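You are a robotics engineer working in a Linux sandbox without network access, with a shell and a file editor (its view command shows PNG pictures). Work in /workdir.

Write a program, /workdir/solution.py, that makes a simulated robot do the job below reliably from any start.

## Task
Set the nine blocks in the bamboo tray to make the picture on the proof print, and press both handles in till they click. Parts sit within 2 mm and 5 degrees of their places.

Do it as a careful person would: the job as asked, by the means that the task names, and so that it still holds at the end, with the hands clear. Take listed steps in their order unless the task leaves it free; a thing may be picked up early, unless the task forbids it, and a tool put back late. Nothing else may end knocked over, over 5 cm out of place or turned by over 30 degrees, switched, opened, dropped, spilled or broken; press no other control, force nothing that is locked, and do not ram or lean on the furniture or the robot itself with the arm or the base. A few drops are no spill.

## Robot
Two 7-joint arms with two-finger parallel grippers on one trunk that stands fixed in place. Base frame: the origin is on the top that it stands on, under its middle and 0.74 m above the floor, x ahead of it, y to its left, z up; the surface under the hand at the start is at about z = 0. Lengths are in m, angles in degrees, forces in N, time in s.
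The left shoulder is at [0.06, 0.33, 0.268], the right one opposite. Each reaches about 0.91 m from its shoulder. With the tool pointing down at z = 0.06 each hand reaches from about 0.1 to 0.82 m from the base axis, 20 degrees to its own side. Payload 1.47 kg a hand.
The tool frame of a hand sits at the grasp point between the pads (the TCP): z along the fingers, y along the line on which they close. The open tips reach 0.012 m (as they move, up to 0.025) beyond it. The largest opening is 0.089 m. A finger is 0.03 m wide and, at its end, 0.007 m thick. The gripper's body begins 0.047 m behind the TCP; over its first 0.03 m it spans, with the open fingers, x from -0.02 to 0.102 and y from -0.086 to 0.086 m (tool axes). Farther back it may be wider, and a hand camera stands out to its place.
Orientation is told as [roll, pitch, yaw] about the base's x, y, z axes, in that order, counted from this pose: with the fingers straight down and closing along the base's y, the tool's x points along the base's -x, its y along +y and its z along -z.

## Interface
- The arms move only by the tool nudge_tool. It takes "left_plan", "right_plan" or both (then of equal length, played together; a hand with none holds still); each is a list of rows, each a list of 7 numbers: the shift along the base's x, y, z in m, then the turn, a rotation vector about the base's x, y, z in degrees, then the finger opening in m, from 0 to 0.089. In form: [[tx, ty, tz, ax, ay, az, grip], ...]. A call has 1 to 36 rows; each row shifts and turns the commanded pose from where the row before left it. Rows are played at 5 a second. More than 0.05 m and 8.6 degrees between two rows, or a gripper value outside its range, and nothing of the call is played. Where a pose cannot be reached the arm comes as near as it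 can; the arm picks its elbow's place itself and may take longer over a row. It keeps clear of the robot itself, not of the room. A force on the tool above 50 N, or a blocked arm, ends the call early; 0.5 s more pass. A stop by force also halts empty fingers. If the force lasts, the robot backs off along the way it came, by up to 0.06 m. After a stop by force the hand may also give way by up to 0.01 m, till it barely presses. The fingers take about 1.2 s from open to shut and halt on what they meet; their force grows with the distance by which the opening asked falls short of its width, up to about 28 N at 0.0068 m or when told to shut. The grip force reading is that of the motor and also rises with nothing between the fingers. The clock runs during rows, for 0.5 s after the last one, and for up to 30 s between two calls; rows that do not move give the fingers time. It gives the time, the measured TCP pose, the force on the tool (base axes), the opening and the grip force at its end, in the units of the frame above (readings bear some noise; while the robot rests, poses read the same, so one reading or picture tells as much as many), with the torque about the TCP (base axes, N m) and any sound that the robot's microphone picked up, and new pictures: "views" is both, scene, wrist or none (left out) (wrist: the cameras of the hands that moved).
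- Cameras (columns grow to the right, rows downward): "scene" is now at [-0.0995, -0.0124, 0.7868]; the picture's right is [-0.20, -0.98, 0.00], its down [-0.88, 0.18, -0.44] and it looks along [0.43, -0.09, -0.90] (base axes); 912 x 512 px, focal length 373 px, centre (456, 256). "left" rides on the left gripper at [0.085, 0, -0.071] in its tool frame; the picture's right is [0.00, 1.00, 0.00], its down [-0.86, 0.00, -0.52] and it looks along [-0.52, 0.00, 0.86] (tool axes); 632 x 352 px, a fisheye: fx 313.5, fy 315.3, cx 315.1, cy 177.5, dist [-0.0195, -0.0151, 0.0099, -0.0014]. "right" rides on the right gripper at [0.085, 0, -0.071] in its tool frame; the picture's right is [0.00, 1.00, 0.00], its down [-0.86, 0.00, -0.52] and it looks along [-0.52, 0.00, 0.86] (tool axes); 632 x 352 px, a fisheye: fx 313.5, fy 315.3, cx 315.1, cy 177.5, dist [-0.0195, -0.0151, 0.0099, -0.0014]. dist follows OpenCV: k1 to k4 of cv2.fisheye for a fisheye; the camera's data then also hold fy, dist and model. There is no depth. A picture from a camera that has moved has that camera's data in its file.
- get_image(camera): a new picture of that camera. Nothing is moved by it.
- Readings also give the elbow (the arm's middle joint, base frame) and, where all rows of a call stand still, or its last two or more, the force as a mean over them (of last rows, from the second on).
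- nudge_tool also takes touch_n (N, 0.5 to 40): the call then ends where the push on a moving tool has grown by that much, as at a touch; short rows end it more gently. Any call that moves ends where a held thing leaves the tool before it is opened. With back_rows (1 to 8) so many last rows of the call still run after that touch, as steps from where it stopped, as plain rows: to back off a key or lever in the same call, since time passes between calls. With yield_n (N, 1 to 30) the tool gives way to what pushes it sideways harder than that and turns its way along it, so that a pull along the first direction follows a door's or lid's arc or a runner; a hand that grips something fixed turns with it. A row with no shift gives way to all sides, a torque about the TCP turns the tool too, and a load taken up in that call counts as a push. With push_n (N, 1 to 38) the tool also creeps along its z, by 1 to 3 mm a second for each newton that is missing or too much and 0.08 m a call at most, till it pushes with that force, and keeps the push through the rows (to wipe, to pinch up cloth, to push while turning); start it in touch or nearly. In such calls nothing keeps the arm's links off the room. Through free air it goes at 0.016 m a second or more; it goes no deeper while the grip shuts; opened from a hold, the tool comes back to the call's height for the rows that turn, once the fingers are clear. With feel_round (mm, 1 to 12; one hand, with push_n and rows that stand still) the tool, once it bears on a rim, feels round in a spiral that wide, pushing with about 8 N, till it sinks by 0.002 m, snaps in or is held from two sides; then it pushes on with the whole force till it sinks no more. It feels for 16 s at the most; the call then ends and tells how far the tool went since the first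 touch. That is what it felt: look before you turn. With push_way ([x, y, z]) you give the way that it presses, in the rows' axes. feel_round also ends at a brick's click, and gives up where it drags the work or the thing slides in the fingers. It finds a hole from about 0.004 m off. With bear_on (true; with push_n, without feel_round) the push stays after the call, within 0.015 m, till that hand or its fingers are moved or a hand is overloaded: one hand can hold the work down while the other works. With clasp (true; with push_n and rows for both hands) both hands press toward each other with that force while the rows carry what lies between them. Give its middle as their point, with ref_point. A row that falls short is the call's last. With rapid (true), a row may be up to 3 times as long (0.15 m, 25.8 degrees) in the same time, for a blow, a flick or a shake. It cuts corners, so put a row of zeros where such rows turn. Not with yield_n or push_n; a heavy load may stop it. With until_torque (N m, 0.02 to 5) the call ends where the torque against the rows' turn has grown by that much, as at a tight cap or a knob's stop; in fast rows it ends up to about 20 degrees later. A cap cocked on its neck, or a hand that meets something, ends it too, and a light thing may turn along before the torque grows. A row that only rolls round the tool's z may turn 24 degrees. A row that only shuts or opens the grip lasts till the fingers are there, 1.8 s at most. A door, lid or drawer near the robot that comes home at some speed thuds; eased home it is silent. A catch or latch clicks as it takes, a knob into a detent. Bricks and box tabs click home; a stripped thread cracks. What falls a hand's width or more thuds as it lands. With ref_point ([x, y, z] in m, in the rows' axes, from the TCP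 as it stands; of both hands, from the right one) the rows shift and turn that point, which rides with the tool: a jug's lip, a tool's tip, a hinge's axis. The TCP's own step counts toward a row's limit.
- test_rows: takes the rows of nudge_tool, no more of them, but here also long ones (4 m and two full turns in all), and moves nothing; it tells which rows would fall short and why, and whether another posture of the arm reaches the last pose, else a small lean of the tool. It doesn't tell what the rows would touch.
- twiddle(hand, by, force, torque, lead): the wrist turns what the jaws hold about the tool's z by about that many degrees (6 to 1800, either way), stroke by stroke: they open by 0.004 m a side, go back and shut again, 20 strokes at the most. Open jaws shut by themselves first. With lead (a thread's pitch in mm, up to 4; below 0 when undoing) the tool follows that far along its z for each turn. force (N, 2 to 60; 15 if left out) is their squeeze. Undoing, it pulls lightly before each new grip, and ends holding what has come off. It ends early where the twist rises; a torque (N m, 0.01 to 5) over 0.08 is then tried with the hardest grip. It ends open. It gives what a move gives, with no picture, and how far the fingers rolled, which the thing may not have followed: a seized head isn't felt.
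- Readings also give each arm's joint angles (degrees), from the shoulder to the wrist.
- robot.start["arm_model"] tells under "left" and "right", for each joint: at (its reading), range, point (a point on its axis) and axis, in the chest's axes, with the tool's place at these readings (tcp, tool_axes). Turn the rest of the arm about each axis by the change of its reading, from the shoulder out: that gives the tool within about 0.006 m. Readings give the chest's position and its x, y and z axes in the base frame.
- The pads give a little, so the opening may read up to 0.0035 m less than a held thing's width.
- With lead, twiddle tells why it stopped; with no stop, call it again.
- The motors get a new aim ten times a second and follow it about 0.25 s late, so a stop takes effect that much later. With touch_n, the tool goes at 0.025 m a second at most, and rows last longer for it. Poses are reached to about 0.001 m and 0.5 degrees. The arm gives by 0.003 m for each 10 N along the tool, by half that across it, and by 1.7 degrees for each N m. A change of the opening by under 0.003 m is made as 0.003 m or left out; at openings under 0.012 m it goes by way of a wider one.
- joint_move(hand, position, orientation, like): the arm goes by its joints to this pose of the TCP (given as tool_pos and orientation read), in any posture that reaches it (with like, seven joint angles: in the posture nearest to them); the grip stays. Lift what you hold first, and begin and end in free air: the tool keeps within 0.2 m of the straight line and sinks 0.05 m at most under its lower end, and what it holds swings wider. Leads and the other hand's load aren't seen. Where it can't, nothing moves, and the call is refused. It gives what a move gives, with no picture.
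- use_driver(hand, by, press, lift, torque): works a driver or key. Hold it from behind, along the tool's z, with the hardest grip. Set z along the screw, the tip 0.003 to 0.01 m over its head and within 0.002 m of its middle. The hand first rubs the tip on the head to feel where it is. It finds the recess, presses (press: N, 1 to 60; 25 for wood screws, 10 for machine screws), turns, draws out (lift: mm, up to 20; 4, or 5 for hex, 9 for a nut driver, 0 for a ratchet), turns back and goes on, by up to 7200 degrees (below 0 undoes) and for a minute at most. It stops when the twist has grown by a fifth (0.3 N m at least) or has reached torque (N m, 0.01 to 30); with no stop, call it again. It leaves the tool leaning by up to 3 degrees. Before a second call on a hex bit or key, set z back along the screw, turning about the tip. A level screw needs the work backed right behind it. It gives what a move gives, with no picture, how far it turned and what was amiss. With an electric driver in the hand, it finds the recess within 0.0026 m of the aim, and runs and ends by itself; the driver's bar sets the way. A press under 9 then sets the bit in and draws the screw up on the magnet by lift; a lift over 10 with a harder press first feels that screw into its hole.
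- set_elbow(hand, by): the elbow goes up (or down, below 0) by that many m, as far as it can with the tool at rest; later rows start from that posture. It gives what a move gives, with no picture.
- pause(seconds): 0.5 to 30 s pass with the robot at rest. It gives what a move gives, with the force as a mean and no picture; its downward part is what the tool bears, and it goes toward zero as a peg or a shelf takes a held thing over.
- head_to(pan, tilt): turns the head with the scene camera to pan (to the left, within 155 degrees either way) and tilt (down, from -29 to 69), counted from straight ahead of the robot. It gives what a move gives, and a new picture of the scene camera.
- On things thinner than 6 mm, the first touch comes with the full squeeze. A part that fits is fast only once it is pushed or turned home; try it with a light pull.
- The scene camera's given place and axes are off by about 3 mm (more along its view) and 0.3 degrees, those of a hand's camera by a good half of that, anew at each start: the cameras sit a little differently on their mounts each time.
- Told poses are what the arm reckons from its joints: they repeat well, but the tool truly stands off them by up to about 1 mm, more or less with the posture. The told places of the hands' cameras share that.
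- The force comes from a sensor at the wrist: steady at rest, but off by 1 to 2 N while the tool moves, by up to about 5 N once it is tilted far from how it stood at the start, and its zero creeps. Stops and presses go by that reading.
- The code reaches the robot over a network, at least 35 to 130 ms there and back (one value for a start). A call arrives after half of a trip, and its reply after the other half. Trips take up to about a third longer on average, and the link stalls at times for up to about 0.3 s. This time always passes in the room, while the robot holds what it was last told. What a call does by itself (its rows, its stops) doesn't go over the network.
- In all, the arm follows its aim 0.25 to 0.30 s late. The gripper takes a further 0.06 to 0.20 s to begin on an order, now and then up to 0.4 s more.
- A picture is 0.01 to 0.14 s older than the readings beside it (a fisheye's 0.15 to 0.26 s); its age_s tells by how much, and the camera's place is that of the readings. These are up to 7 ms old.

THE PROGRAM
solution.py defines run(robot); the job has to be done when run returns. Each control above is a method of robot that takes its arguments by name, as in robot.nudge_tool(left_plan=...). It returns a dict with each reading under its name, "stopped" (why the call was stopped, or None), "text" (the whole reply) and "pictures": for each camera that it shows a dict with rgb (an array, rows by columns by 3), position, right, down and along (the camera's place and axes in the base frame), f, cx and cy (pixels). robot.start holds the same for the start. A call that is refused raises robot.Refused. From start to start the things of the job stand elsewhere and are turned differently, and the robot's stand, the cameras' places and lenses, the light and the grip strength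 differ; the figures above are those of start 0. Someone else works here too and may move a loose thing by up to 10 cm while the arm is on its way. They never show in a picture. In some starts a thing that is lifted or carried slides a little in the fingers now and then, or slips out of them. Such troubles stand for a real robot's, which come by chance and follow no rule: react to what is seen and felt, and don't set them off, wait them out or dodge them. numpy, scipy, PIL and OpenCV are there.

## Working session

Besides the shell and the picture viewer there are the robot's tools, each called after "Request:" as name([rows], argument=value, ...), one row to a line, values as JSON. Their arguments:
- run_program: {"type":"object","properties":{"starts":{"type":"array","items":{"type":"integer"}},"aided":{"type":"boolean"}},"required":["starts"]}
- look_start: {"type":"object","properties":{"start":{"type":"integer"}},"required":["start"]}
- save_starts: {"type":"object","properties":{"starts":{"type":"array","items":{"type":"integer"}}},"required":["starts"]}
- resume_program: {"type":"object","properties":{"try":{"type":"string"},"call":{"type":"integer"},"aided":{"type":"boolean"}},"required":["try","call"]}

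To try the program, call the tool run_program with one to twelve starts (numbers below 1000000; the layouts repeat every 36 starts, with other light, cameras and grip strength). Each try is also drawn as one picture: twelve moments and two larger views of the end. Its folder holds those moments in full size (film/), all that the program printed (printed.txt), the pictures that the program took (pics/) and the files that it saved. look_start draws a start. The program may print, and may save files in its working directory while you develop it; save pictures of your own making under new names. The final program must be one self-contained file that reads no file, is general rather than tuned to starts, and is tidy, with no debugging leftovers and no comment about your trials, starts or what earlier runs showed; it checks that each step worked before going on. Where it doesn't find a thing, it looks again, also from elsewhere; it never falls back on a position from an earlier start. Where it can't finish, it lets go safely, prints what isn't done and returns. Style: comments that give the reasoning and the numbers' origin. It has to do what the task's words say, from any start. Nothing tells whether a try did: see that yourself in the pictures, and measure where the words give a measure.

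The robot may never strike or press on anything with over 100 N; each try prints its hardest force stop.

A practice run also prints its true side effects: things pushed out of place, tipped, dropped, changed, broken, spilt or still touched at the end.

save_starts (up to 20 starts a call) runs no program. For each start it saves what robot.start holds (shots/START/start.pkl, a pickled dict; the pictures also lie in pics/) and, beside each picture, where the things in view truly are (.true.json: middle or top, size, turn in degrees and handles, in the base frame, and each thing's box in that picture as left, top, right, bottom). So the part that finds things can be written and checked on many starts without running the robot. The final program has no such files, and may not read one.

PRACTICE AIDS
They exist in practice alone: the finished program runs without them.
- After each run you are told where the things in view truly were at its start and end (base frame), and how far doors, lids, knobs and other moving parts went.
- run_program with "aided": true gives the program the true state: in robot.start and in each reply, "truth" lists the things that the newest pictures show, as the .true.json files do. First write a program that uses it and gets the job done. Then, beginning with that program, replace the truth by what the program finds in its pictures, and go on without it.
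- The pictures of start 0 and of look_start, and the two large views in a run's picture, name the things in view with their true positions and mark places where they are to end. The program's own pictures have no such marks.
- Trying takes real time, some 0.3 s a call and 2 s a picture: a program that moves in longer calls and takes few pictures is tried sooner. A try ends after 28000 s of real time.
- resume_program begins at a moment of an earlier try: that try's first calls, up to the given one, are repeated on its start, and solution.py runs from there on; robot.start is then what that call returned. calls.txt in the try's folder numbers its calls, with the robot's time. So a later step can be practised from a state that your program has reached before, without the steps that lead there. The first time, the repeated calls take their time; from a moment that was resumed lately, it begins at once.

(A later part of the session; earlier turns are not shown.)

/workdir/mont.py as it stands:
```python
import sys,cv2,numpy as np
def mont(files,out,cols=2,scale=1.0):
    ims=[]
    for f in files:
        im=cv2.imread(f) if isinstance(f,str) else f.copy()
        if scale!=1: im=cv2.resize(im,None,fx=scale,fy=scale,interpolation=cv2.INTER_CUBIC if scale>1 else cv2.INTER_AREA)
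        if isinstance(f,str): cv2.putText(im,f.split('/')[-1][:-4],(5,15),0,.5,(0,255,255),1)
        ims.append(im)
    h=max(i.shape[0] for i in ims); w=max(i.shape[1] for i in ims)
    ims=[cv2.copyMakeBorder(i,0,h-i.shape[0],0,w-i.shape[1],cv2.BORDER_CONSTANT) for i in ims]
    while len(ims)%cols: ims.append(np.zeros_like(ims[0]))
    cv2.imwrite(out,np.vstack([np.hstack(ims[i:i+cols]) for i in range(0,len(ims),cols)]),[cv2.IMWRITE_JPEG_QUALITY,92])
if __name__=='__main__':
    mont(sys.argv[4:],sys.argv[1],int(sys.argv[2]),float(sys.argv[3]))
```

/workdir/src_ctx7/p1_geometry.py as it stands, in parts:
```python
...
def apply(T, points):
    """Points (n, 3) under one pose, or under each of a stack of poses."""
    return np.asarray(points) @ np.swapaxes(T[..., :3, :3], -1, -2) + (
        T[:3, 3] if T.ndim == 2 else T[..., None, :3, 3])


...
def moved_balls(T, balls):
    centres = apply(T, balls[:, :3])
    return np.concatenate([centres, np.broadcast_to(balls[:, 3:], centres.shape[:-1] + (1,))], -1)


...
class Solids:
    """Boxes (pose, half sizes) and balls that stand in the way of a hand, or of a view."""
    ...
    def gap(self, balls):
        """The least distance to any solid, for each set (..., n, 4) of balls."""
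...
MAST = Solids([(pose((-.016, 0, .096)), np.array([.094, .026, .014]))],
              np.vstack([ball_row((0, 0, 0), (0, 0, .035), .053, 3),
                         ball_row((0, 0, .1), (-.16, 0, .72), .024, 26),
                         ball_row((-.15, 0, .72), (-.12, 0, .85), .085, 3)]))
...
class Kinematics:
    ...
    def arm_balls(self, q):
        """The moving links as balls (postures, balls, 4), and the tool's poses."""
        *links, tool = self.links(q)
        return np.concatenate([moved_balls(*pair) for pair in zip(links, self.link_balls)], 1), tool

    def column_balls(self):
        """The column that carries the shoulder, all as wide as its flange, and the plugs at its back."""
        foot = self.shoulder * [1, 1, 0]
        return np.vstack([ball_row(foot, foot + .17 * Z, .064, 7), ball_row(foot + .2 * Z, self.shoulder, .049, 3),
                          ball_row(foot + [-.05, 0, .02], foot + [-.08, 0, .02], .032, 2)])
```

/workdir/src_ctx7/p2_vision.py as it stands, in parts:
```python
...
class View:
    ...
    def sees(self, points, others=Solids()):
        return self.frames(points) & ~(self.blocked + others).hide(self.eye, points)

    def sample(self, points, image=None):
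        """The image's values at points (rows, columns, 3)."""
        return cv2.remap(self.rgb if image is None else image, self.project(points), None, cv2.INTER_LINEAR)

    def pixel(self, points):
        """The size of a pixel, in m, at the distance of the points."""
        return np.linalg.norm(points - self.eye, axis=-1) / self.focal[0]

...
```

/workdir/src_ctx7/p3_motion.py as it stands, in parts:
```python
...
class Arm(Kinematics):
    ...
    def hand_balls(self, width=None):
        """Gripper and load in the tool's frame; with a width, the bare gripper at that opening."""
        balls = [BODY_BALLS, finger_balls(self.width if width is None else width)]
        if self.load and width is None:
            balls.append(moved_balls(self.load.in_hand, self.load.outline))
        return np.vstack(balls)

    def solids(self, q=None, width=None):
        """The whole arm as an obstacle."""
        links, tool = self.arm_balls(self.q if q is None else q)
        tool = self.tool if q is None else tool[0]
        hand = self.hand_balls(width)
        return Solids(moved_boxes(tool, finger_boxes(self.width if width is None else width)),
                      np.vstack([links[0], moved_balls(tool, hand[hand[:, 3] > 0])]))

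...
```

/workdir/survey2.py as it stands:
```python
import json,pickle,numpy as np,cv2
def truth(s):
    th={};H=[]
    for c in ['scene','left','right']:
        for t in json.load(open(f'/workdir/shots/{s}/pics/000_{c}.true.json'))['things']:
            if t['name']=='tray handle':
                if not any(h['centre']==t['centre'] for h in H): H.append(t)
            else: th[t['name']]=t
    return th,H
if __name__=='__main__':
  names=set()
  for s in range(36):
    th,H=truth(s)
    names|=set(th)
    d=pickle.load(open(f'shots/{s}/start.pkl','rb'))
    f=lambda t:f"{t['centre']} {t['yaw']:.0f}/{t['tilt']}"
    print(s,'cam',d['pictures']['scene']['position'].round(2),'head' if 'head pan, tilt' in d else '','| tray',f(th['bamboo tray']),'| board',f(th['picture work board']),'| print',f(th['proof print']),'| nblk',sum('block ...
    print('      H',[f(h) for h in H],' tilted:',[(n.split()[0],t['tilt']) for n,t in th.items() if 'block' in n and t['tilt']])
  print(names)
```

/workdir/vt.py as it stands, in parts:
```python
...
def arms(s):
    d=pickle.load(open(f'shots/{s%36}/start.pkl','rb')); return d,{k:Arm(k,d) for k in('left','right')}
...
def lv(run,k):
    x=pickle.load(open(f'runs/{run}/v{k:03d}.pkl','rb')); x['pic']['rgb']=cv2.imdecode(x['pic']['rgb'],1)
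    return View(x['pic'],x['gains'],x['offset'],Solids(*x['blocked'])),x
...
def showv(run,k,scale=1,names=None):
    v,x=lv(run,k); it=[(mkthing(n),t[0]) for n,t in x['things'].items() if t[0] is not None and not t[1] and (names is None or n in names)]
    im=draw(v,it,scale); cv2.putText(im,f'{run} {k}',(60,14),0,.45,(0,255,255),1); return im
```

View /workdir/tmp/a.jpg

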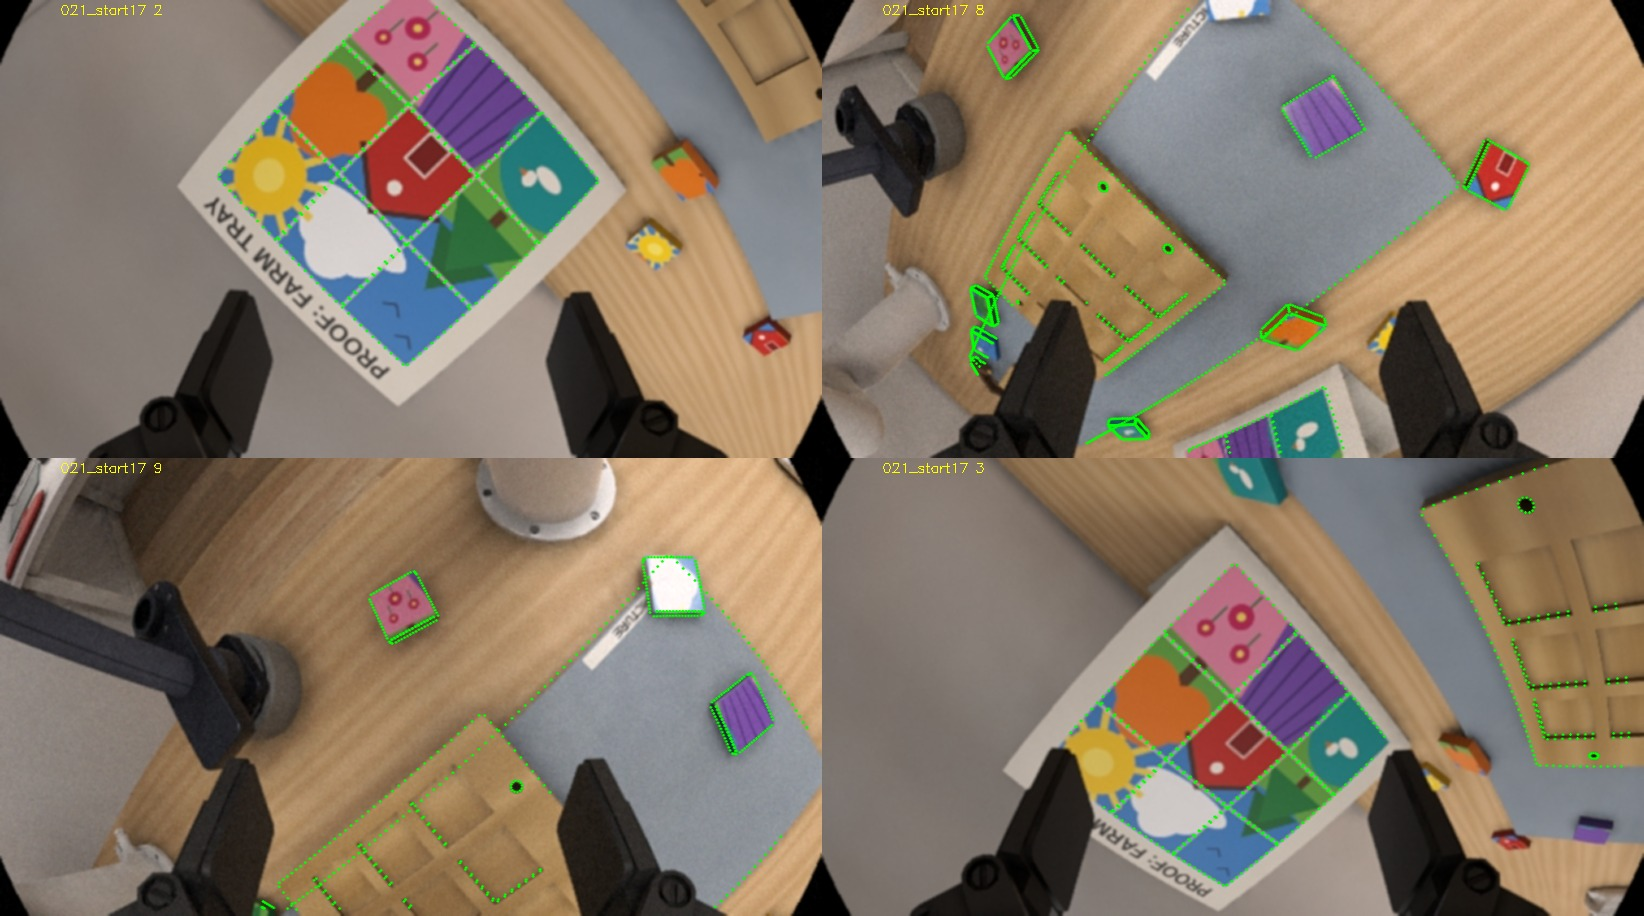

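```bash
cd /workdir && export OMP_NUM_THREADS=1 && cat vt.py | head -50 && cat > tmp/t30.py <<'E'
import sys; sys.path.insert(0,'/workdir')
from vt import *
import glob
outs=[]
for run in ['021_start17','021_start3','021_start0','021_start8','021_start15','021_start16']:
    best=[]
    for k in range(2,16):
        v,x=lv(run,k)
        T,m,_,_=x['things']['tray']
        if T is None or m: continue
        xs=np.linspace(-.135,.135,540); ys=np.linspace(.108,-.108,432)
        P=np.stack([*np.meshgrid(xs,ys),np.zeros((432,540))],-1)
        W=apply(T,P.reshape(-1,3)).reshape(432,540,3)
        s=v.sees(W[::8,::8].reshape(-1,3)).mean()
        best.append((s/ v.pixel(T[:3,3])**.3,k,v,W))
    _,k,v,W=max(best,key=lambda b:b[0])
    im=v.sample(W); im=np.uint8(np.clip(im*(255 if im.max()<2 else 1),0,255))
    outs.append(cv2.putText(im[...,::-1].copy(),f'{run} {k}',(5,15),0,.5,(0,255,255)))
cv2.imwrite('tmp/a.jpg',np.vstack([np.hstack(outs[:3]),np.hstack(outs[3:])]))
E
python3 tmp/t30.py
```

```text
import pickle,time,glob,numpy as np,cv2,sys
np.set_printoptions(precision=3,suppress=True,linewidth=200)
for p in('p1_geometry','p2_vision','p3_motion'): exec(compile(open(f'/workdir/src/{p}.py').read(),p,'exec'))
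from survey2 import truth
from mont import mont
Arm.spread_postures=lambda s:None
def arms(s):
    d=pickle.load(open(f'shots/{s%36}/start.pkl','rb')); return d,{k:Arm(k,d) for k in('left','right')}
def mkview(pic,last,A,side,gains=(1,1,1),err=(0,0,0)):
    for a in A.values(): a.read(last)
    o=A['left' if side=='right' else 'right']; a=A[side]
    own=Solids(moved_boxes(a.tool,[(T,h+.002) for T,h in finger_boxes(a.width)]),moved_balls(a.tool,finger_balls(a.width)[finger_balls(a.width)[:,3]>0]))
    return View(pic,gains,err,own+o.solids()+MAST+Solids(balls=np.vstack([x.column_balls() for x in A.values()]+[a.arm_balls(a.q)[0][0][:13]])))
def draw(view,items,scale=2,others=Solids()):
    im=cv2.resize(np.uint8(np.clip(view.rgb[...,::-1],0,255)),None,fx=scale,fy=scale,interpolation=cv2.INTER_CUBIC)
    for th,T in items:
        ch,_=th.visible(T,view,others); P,_,_=th.sightlines(T,view,ch)
        for u in (view.project(P)+.5)*scale-.5: cv2.circle(im,(int(u[0]*16),int(u[1]*16)),12,(0,255,0),-1,cv2.LINE_AA,4)
    return im
def best(th,guesses,view,others=Solids(),sup=None,reach=.005):
    r=[th.check(T,view,others,sup,reach) for T in guesses]
    return max(r,key=lambda x:x[1]) if r else (None,0,0)
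def true_print(th):
    p=th['proof print']; return flat(*p['centre'][:2],0,p['yaw'])@pose((.003,-.0965+.0695,.124))@turn(X,60)
def dd(A,B): return np.round(difference(A,B)*[1e3,1e3,1e3,57.3,57.3,57.3],1)
def tiles_from(view,T,n=48):
    return [Block(r,c,view.sample(apply(T,face_points(n,TILE/2)+[(c-1)*TILE,(1-r)*TILE,0]))) for r in range(3) for c in range(3)]
COL='blue white yellow green red orange teal purple pink'.split()
def loadrun(run):
    s=int(run.split('start')[1]); d,A=arms(s); V=[]
    for f in sorted(glob.glob(run+'/v*.pkl')):
        x=pickle.load(open(f,'rb')); V.append((f.split('/')[-1][:-4],mkview(x['pic'],x['last'],A,x['side'],white_balance(d['pictures'][x['side']]['rgb']))))
    return s,V

def true_sup(th):
    t=th['picture work board']; B=flat(*t['centre'][:2],HOLDER_TOP,t['yaw'])@pose((.29,0,0)); t=th['bamboo tray']; G=flat(*t['centre'][:2],TRAY_TOP,t['yaw'])
    return Solids([(pose((0,0,-.5)),np.array([2,2,.5])),(B@pose((-.29,0,BOARD[2]-HOLDER_TOP)),BOARD-[.003,.003,0]),(B@pose((0,0,-.005)),HOLDER-[.003,.026,0]),(G@pose((0,0,-.012)),TRAY-[.003,.003,0])])
def load1(s,n):
    d,A=arms(s); x=pickle.load(open(f'runs/009_start{s}/{n}.pkl','rb')); return mkview(x['pic'],x['last'],A,x['side'],white_balance(d['pictures'][x['side']]['rgb']))
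def lv(run,k):
    x=pickle.load(open(f'runs/{run}/v{k:03d}.pkl','rb')); x['pic']['rgb']=cv2.imdecode(x['pic']['rgb'],1)
    return View(x['pic'],x['gains'],x['offset'],Solids(*x['blocked'])),x
def mkthing(n):
    return {'print':Print,'tray':make_tray,'board':make_board}[n]() if n in('print','tray','board') else Back() if n=='back' else Handle(1) if 'handle' in n else Block(*divmod(COL.index(n),3),np.ones((48,48,3)))
def showv(run,k,scale=1,names=None):
    v,x=lv(run,k); it=[(mkthing(n),t[0]) for n,t in x['things'].items() if t[0] is not None and not t[1] and (names is None or n in names)]
    im=draw(v,it,scale); cv2.putText(im,f'{run} {k}',(60,14),0,.45,(0,255,255),1); return im
```

View /workdir/tmp/a.jpg

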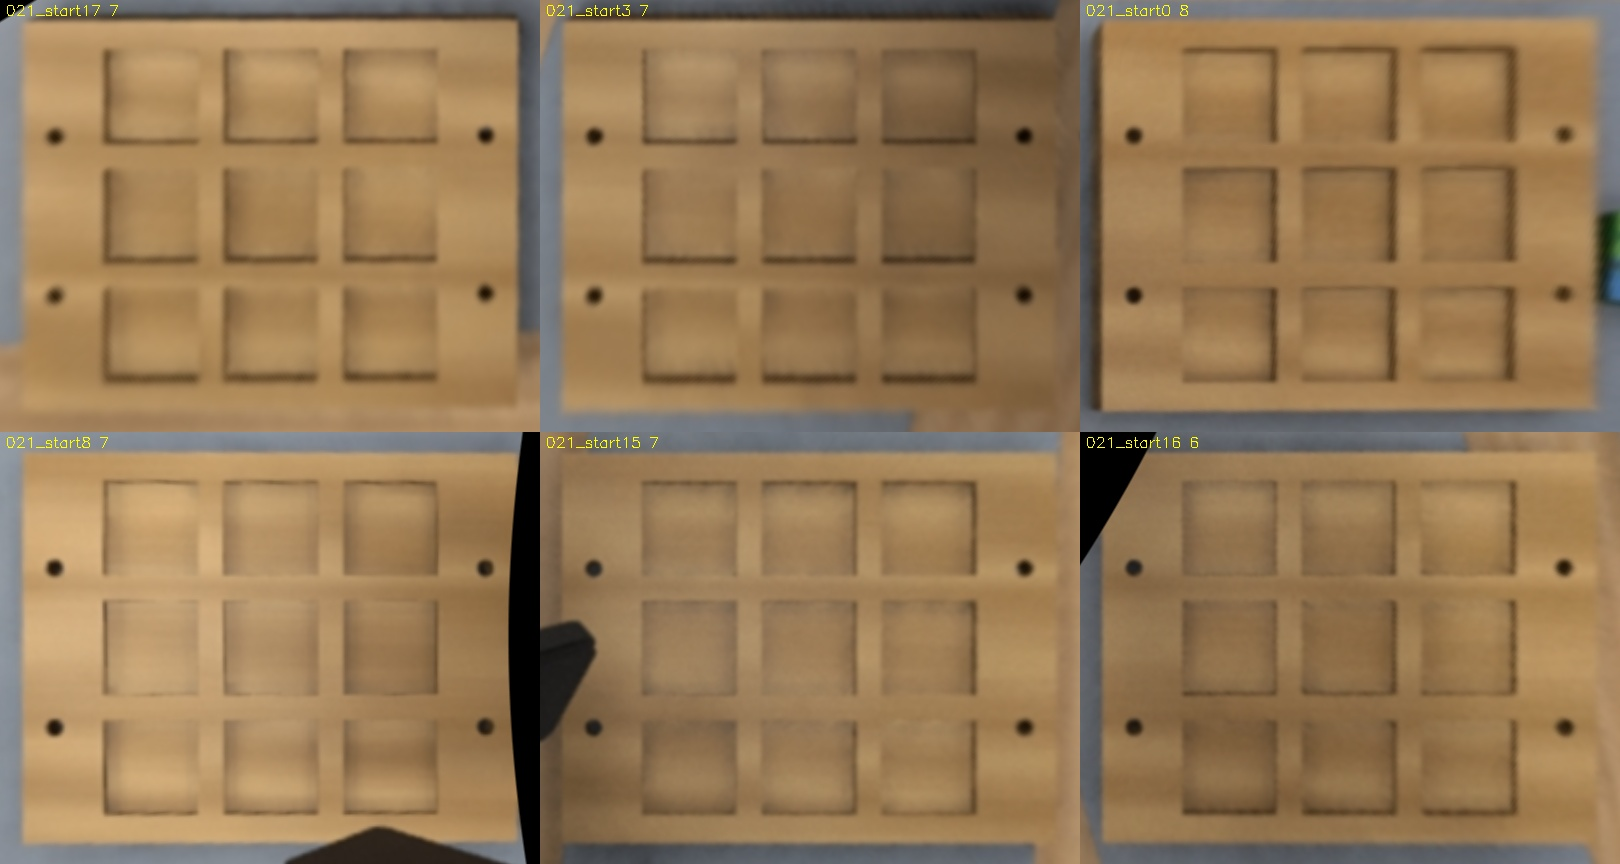

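```bash
cd /workdir && export OMP_NUM_THREADS=1 && cat > tmp/t31.py <<'E'
import sys; sys.path.insert(0,'/workdir')
from vt import *
print([round(truth(s)['bamboo tray']['yaw']) for s in range(36)])
d,A=arms(14)
L,R=A['left'],A['right']
R.q=np.array([94.1, 66.8, -152.8, 123.2, 28.5, 118.1, -105.2]); R.tool=R.links(R.q)[-1][0]; R.width=.014
print('right elbow',R.links(R.q)[2][0,:3,3],'wrist',R.links(R.q)[3][0,:3,3])
for q in ([4.1, 78.7, 98.5, 120.1, -74.3, 91.9, 136.6],[2.0, 77.5, 97.8, 121.5, -74.0, 89.7, 152.0],[-0.5, 57.0, 89.8, 124.0, -61.8, 72.0, 116.5],[27,29,57,112,-23,62,142],[10,35,75,120,-36,60,61],[4,27,77,128,-35,51,150],[-1,54,89,125,-59,70,166],[16.8, 42.4, 72.5, 111.2, -38.2, 68.5, -27.2],[7.1, 45.0, 81.2, 118.4, -46.2, 66.2, 67.6]):
    links,tool=L.arm_balls(np.array(q,float)); L.width=.014
    hand=moved_balls(tool,L.hand_balls())
    S=R.solids()
    print(q,'tool',tool[0,:3,3],'links-other %.3f hand-other %.3f'%(S.gap(links)[0],S.gap(hand)[0]),'col %.3f %.3f'%(Solids(balls=R.column_balls()).gap(links)[0],Solids(balls=R.column_balls()).gap(hand)[0]),'mast %.3f %.3f'%(MAST.gap(links)[0],MAST.gap(hand)[0]))
E
python3 tmp/t31.py; sed -n 153,235p runs/021_start14/log.txt | grep -v -E "REFUSED|TROUBLE" | cut -c1-250
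```

```text
 646.5 == PICK handle 1
 665.4 view 64 call 457 right eye [ 0.446 -0.319  0.189] 0.4s
 668.4 view 65 call 460 right eye [ 0.442 -0.311  0.142] 0.4s
 668.4   close_on right handle 1 (0.3905 -0.3827 0.0132 y137.6 t87.0) err 0.5 1.3 0.2 yaw 47.6 tilt 85 cost 20 yaw 135 lean 90 at [-0.021 -0.015  0.016] open 0.030
 676.4   HANDOVER from right
 686.7 view 66 call 472 left eye [0.274 0.022 0.232] 0.1s
 686.7   in hand change [-0.6  0.6  0.6  0.   1.8  0. ] err 0.5 -0.3 -1.7 yaw 0.8 tilt 45 tray (0.3151 0.0009 0.0263 y-90.0 t0.6)
 686.7   close_on left handle 1 (0.3795 -0.1003 0.1073 y88.8 t45.0) err 0.5 -0.3 -1.7 yaw 0.8 tilt 45 cost 0 yaw 0 lean 0 at [-0.     0.018  0.033] open 0.030
 699.0   handed; width 0.0141 F [ 0.7 -0.1  1. ]
 705.2 view 67 call 482 left eye [0.418 0.109 0.212] 0.3s
 712.4   touch z 0.0805 off [ 0.   0.9 -0.7 -0.1  0.1 -0.2] F [ 0.9  0.5 -0.1] True
 721.1 view 68 call 491 right eye [ 0.381 -0.034  0.225] 0.2s
 722.5 view 69 call 493 left eye [0.418 0.109 0.151] 0.3s
 722.5   in hand change [-1.  -1.4  1.7  0.   0.4  0.1] err -1.3 1.5 -2.3 yaw -0.3 tilt 0 tray (0.3146 0.0009 0.0267 y-90.0 t0.4)
 722.5   in hand change [ 0.   0.2 -0.5  0.1 -0.1 -0. ] err -1.2 1.3 -1.7 yaw -0.2 tilt 0 tray (0.3146 0.0009 0.0267 y-90.0 t0.4)
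 722.5   OFF [0.79 0.66 1.74 0.07 0.18 0.22]
 729.8   touch z 0.0745 off [-0.   0.  -7.8  0.   0.3  0.2] F [0.6 0.1 0.7] True
 732.8   PRESS (0.3144 0.1090 0.0403 y-89.8 t0.4) err -0.6 1.0 -1.7 yaw 0.2 tilt 0
 737.9   HOLD jut -122 right (0.3438 -0.0181 0.1246 y-90.2 t117.9) [0.3 0.1 0.3]
 740.2   CALL 504 nudge_tool ['heard: snap'] stopped in row 8 (left hand): the force on the tool changed by as much as was asked; the commanded pose now li [0.3145, 0.1095, 0.0876] [0.3438, -0.018, 0.1246]
 741.4   SEAT handle 1 err -0.4 0.9 -1.0 yaw -0.0 tilt 0
 742.4 == PICK handle 2
 759.5   CALL 511 nudge_tool ['left hand out of reach, approached as far as the arm can: row 28 (row 28: the arm would meet the other arm; short by 0.004 m and 1.0 degrees)'] None [0.1559, -0.1387, 0.1204] [0.27, -0.3601, 0.3998]
 763.3 view 70 call 515 left eye [ 0.213 -0.094  0.187] 0.2s
 769.3 view 71 call 519 left eye [ 0.234 -0.09   0.192] 0.2s
 772.4 view 72 call 522 left eye [ 0.229 -0.078  0.142] 0.2s
 782.1 view 73 call 528 left eye [ 0.096 -0.22   0.181] 0.2s
 795.7   CALL 532 nudge_tool ['left hand out of reach, approached as far as the arm can: row 19 (row 19: the arm would meet the other arm; short by 0.001 m and 3.0 degrees)'] None [0.1561, -0.1216, 0.1145] [0.27, -0.3601, 0.3996]
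 816.8   CALL 538 nudge_tool ['left hand out of reach, approached as far as the arm can: row 17 (row 17: the arm would meet the other arm; short by 0.0 m and 3.0 degrees)'] None [0.1658, -0.1158, 0.1106] [0.27, -0.3601, 0.3996]
 816.8 == PICK handle 2
 830.5   POSTURE 547 right from [94.1, 66.8, -152.8, 123.2, 28.5, 118.1, -105.2] like [ 112.   60. -138.  132.  -24.   58.  -85.] got [65.9, -41.8, -30.1, 125.0, -85.0, 128.6, -47.4] 3.7s
 842.8 view 74 call 553 right eye [ 0.102 -0.175  0.177] 3.0s LOST handle 2
 850.1 view 75 call 556 right eye [ 0.026 -0.098  0.295] 0.5s found handle 2(0.1379 -0.1124 0.0104 y137.5 t90.1)err -1.1 1.6 -2.6 yaw -76.5 tilt 89
 857.3 view 76 call 560 right eye [ 0.197 -0.071  0.177] 0.4s
 860.5 view 77 call 563 right eye [ 0.188 -0.081  0.137] 0.3s
 860.5   close_on right handle 2 (0.1376 -0.1127 0.0127 y136.5 t89.9) err -1.4 1.3 -0.3 yaw -77.5 tilt 89 cost 20 yaw 135 lean 90 at [0.021 0.015 0.016] open 0.030
 868.4   HANDOVER from right
 879.1 view 78 call 574 left eye [0.218 0.256 0.232] 0.1s
 879.1   in hand change [ 0.2 -0.8  0.5 -0.1  0.6  0. ] err -0.5 -0.4 -1.8 yaw -0.8 tilt 44 tray (0.3146 0.0002 0.0266 y-90.1 t0.4)
 879.1   close_on left handle 2 (0.2595 0.0996 0.1072 y-114.8 t44.8) err -0.5 -0.4 -1.8 yaw -0.8 tilt 44 cost 0 yaw 180 lean 0 at [-0.    -0.019  0.033] open 0.030
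 894.2   handed; width 0.0141 F [ 0.4 -0.4  1.8]
 900.3 view 79 call 586 left eye [ 0.419 -0.106  0.212] 0.2s
 907.5   touch z 0.0804 off [ 0.   0.2 -0.8 -0.   0.1  0.3] F [0.9 0.4 0.2] True
 912.9 view 80 call 595 right eye [ 0.382 -0.251  0.224] 0.1s
 914.2 view 81 call 597 left eye [ 0.42  -0.107  0.151] 0.1s
 914.2   in hand change [-1.4 -1.7  0.6  0.   0.1  0.1] err -1.6 2.0 -2.1 yaw 0.1 tilt 1 tray (0.3144 0.0009 0.0256 y-90.0 t0.2)
 914.2   in hand change [ 0.1  0.3 -0.4  0.1  0.1  0.2] err -1.5 1.7 -1.7 yaw -0.0 tilt 1 tray (0.3144 0.0009 0.0256 y-90.0 t0.2)
 914.2   OFF [ 0.89  1.35  0.69 -0.12  0.13  0.  ]
 921.3   touch z 0.0739 off [-0.4 -0.2 -7.4  0.1 -0.  -0.1] F [0.3 0.7 0.7] True
 924.3   PRESS (0.3140 -0.1071 0.0406 y89.9 t0.1) err -1.0 0.9 -1.4 yaw -0.1 tilt 0
 929.0   HOLD jut -120 right (0.3443 -0.2348 0.1243 y-90.0 t117.6) [0.1 0.2 0.5]
 932.0   CALL 608 nudge_tool ['heard: snap'] stopped in row 12 (left hand): the force on the tool changed by as much as was asked; the commanded pose now l [0.3149, -0.1073, 0.0879] [0.3443, -0.2348, 0.1243]
 933.2   SEAT handle 2 err -0.6 1.0 -1.0 yaw -0.0 tilt 0
 934.2 == INSPECT
 942.2 view 82 call 615 right eye [ 0.403 -0.021  0.269] 0.2sTraceback (most recent call last):
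  File "/workdir/tmp/t31.py", line 3, in <module>
    print([round(truth(s)['bamboo tray']['yaw']) for s in range(36)])
                 ~~~~~~~~^^^^^^^^^^^^^^^
TypeError: tuple indices must be integers or slices, not str
```

```bash
cd /workdir && export OMP_NUM_THREADS=1 && sed -i "s/truth(s)\['bamboo tray'\]/[t for t in truth(s) if isinstance(t,dict) and 'bamboo tray' in t][0]['bamboo tray']/" tmp/t31.py && python3 tmp/t31.py
```

```text
[-90, 178, -90, 19, -89, -90, -90, -90, -90, -2, -90, 93, -90, -90, -90, -1, -17, 89, -90, -178, -92, -87, -90, -90, 167, -3, 4, -88, -90, -90, -94, -90, -90, 78, -9, -89]
right elbow [ 0.066 -0.078  0.426] wrist [ 0.232 -0.295  0.647]
[4.1, 78.7, 98.5, 120.1, -74.3, 91.9, 136.6] tool [ 0.157 -0.121  0.114] links-other 0.018 hand-other 0.059 col 0.137 0.114 mast 0.170 0.087
[2.0, 77.5, 97.8, 121.5, -74.0, 89.7, 152.0] tool [ 0.163 -0.118  0.111] links-other 0.022 hand-other 0.070 col 0.145 0.123 mast 0.172 0.081
[-0.5, 57.0, 89.8, 124.0, -61.8, 72.0, 116.5] tool [ 0.166 -0.115  0.11 ] links-other 0.019 hand-other 0.066 col 0.148 0.120 mast 0.169 0.096
[27, 29, 57, 112, -23, 62, 142] tool [ 0.152 -0.149  0.116] links-other 0.030 hand-other 0.045 col 0.099 0.075 mast 0.202 0.109
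[10, 35, 75, 120, -36, 60, 61] tool [ 0.148 -0.13   0.116] links-other 0.023 hand-other 0.043 col 0.122 0.096 mast 0.178 0.106
[4, 27, 77, 128, -35, 51, 150] tool [ 0.157 -0.114  0.111] links-other 0.010 hand-other 0.064 col 0.146 0.117 mast 0.161 0.072
[-1, 54, 89, 125, -59, 70, 166] tool [ 0.163 -0.109  0.109] links-other 0.017 hand-other 0.070 col 0.150 0.121 mast 0.165 0.073
[16.8, 42.4, 72.5, 111.2, -38.2, 68.5, -27.2] tool [ 0.147 -0.148  0.114] links-other 0.027 hand-other 0.044 col 0.098 0.025 mast 0.198 0.105
[7.1, 45.0, 81.2, 118.4, -46.2, 66.2, 67.6] tool [ 0.153 -0.133  0.117] links-other 0.025 hand-other 0.044 col 0.123 0.095 mast 0.182 0.111
```

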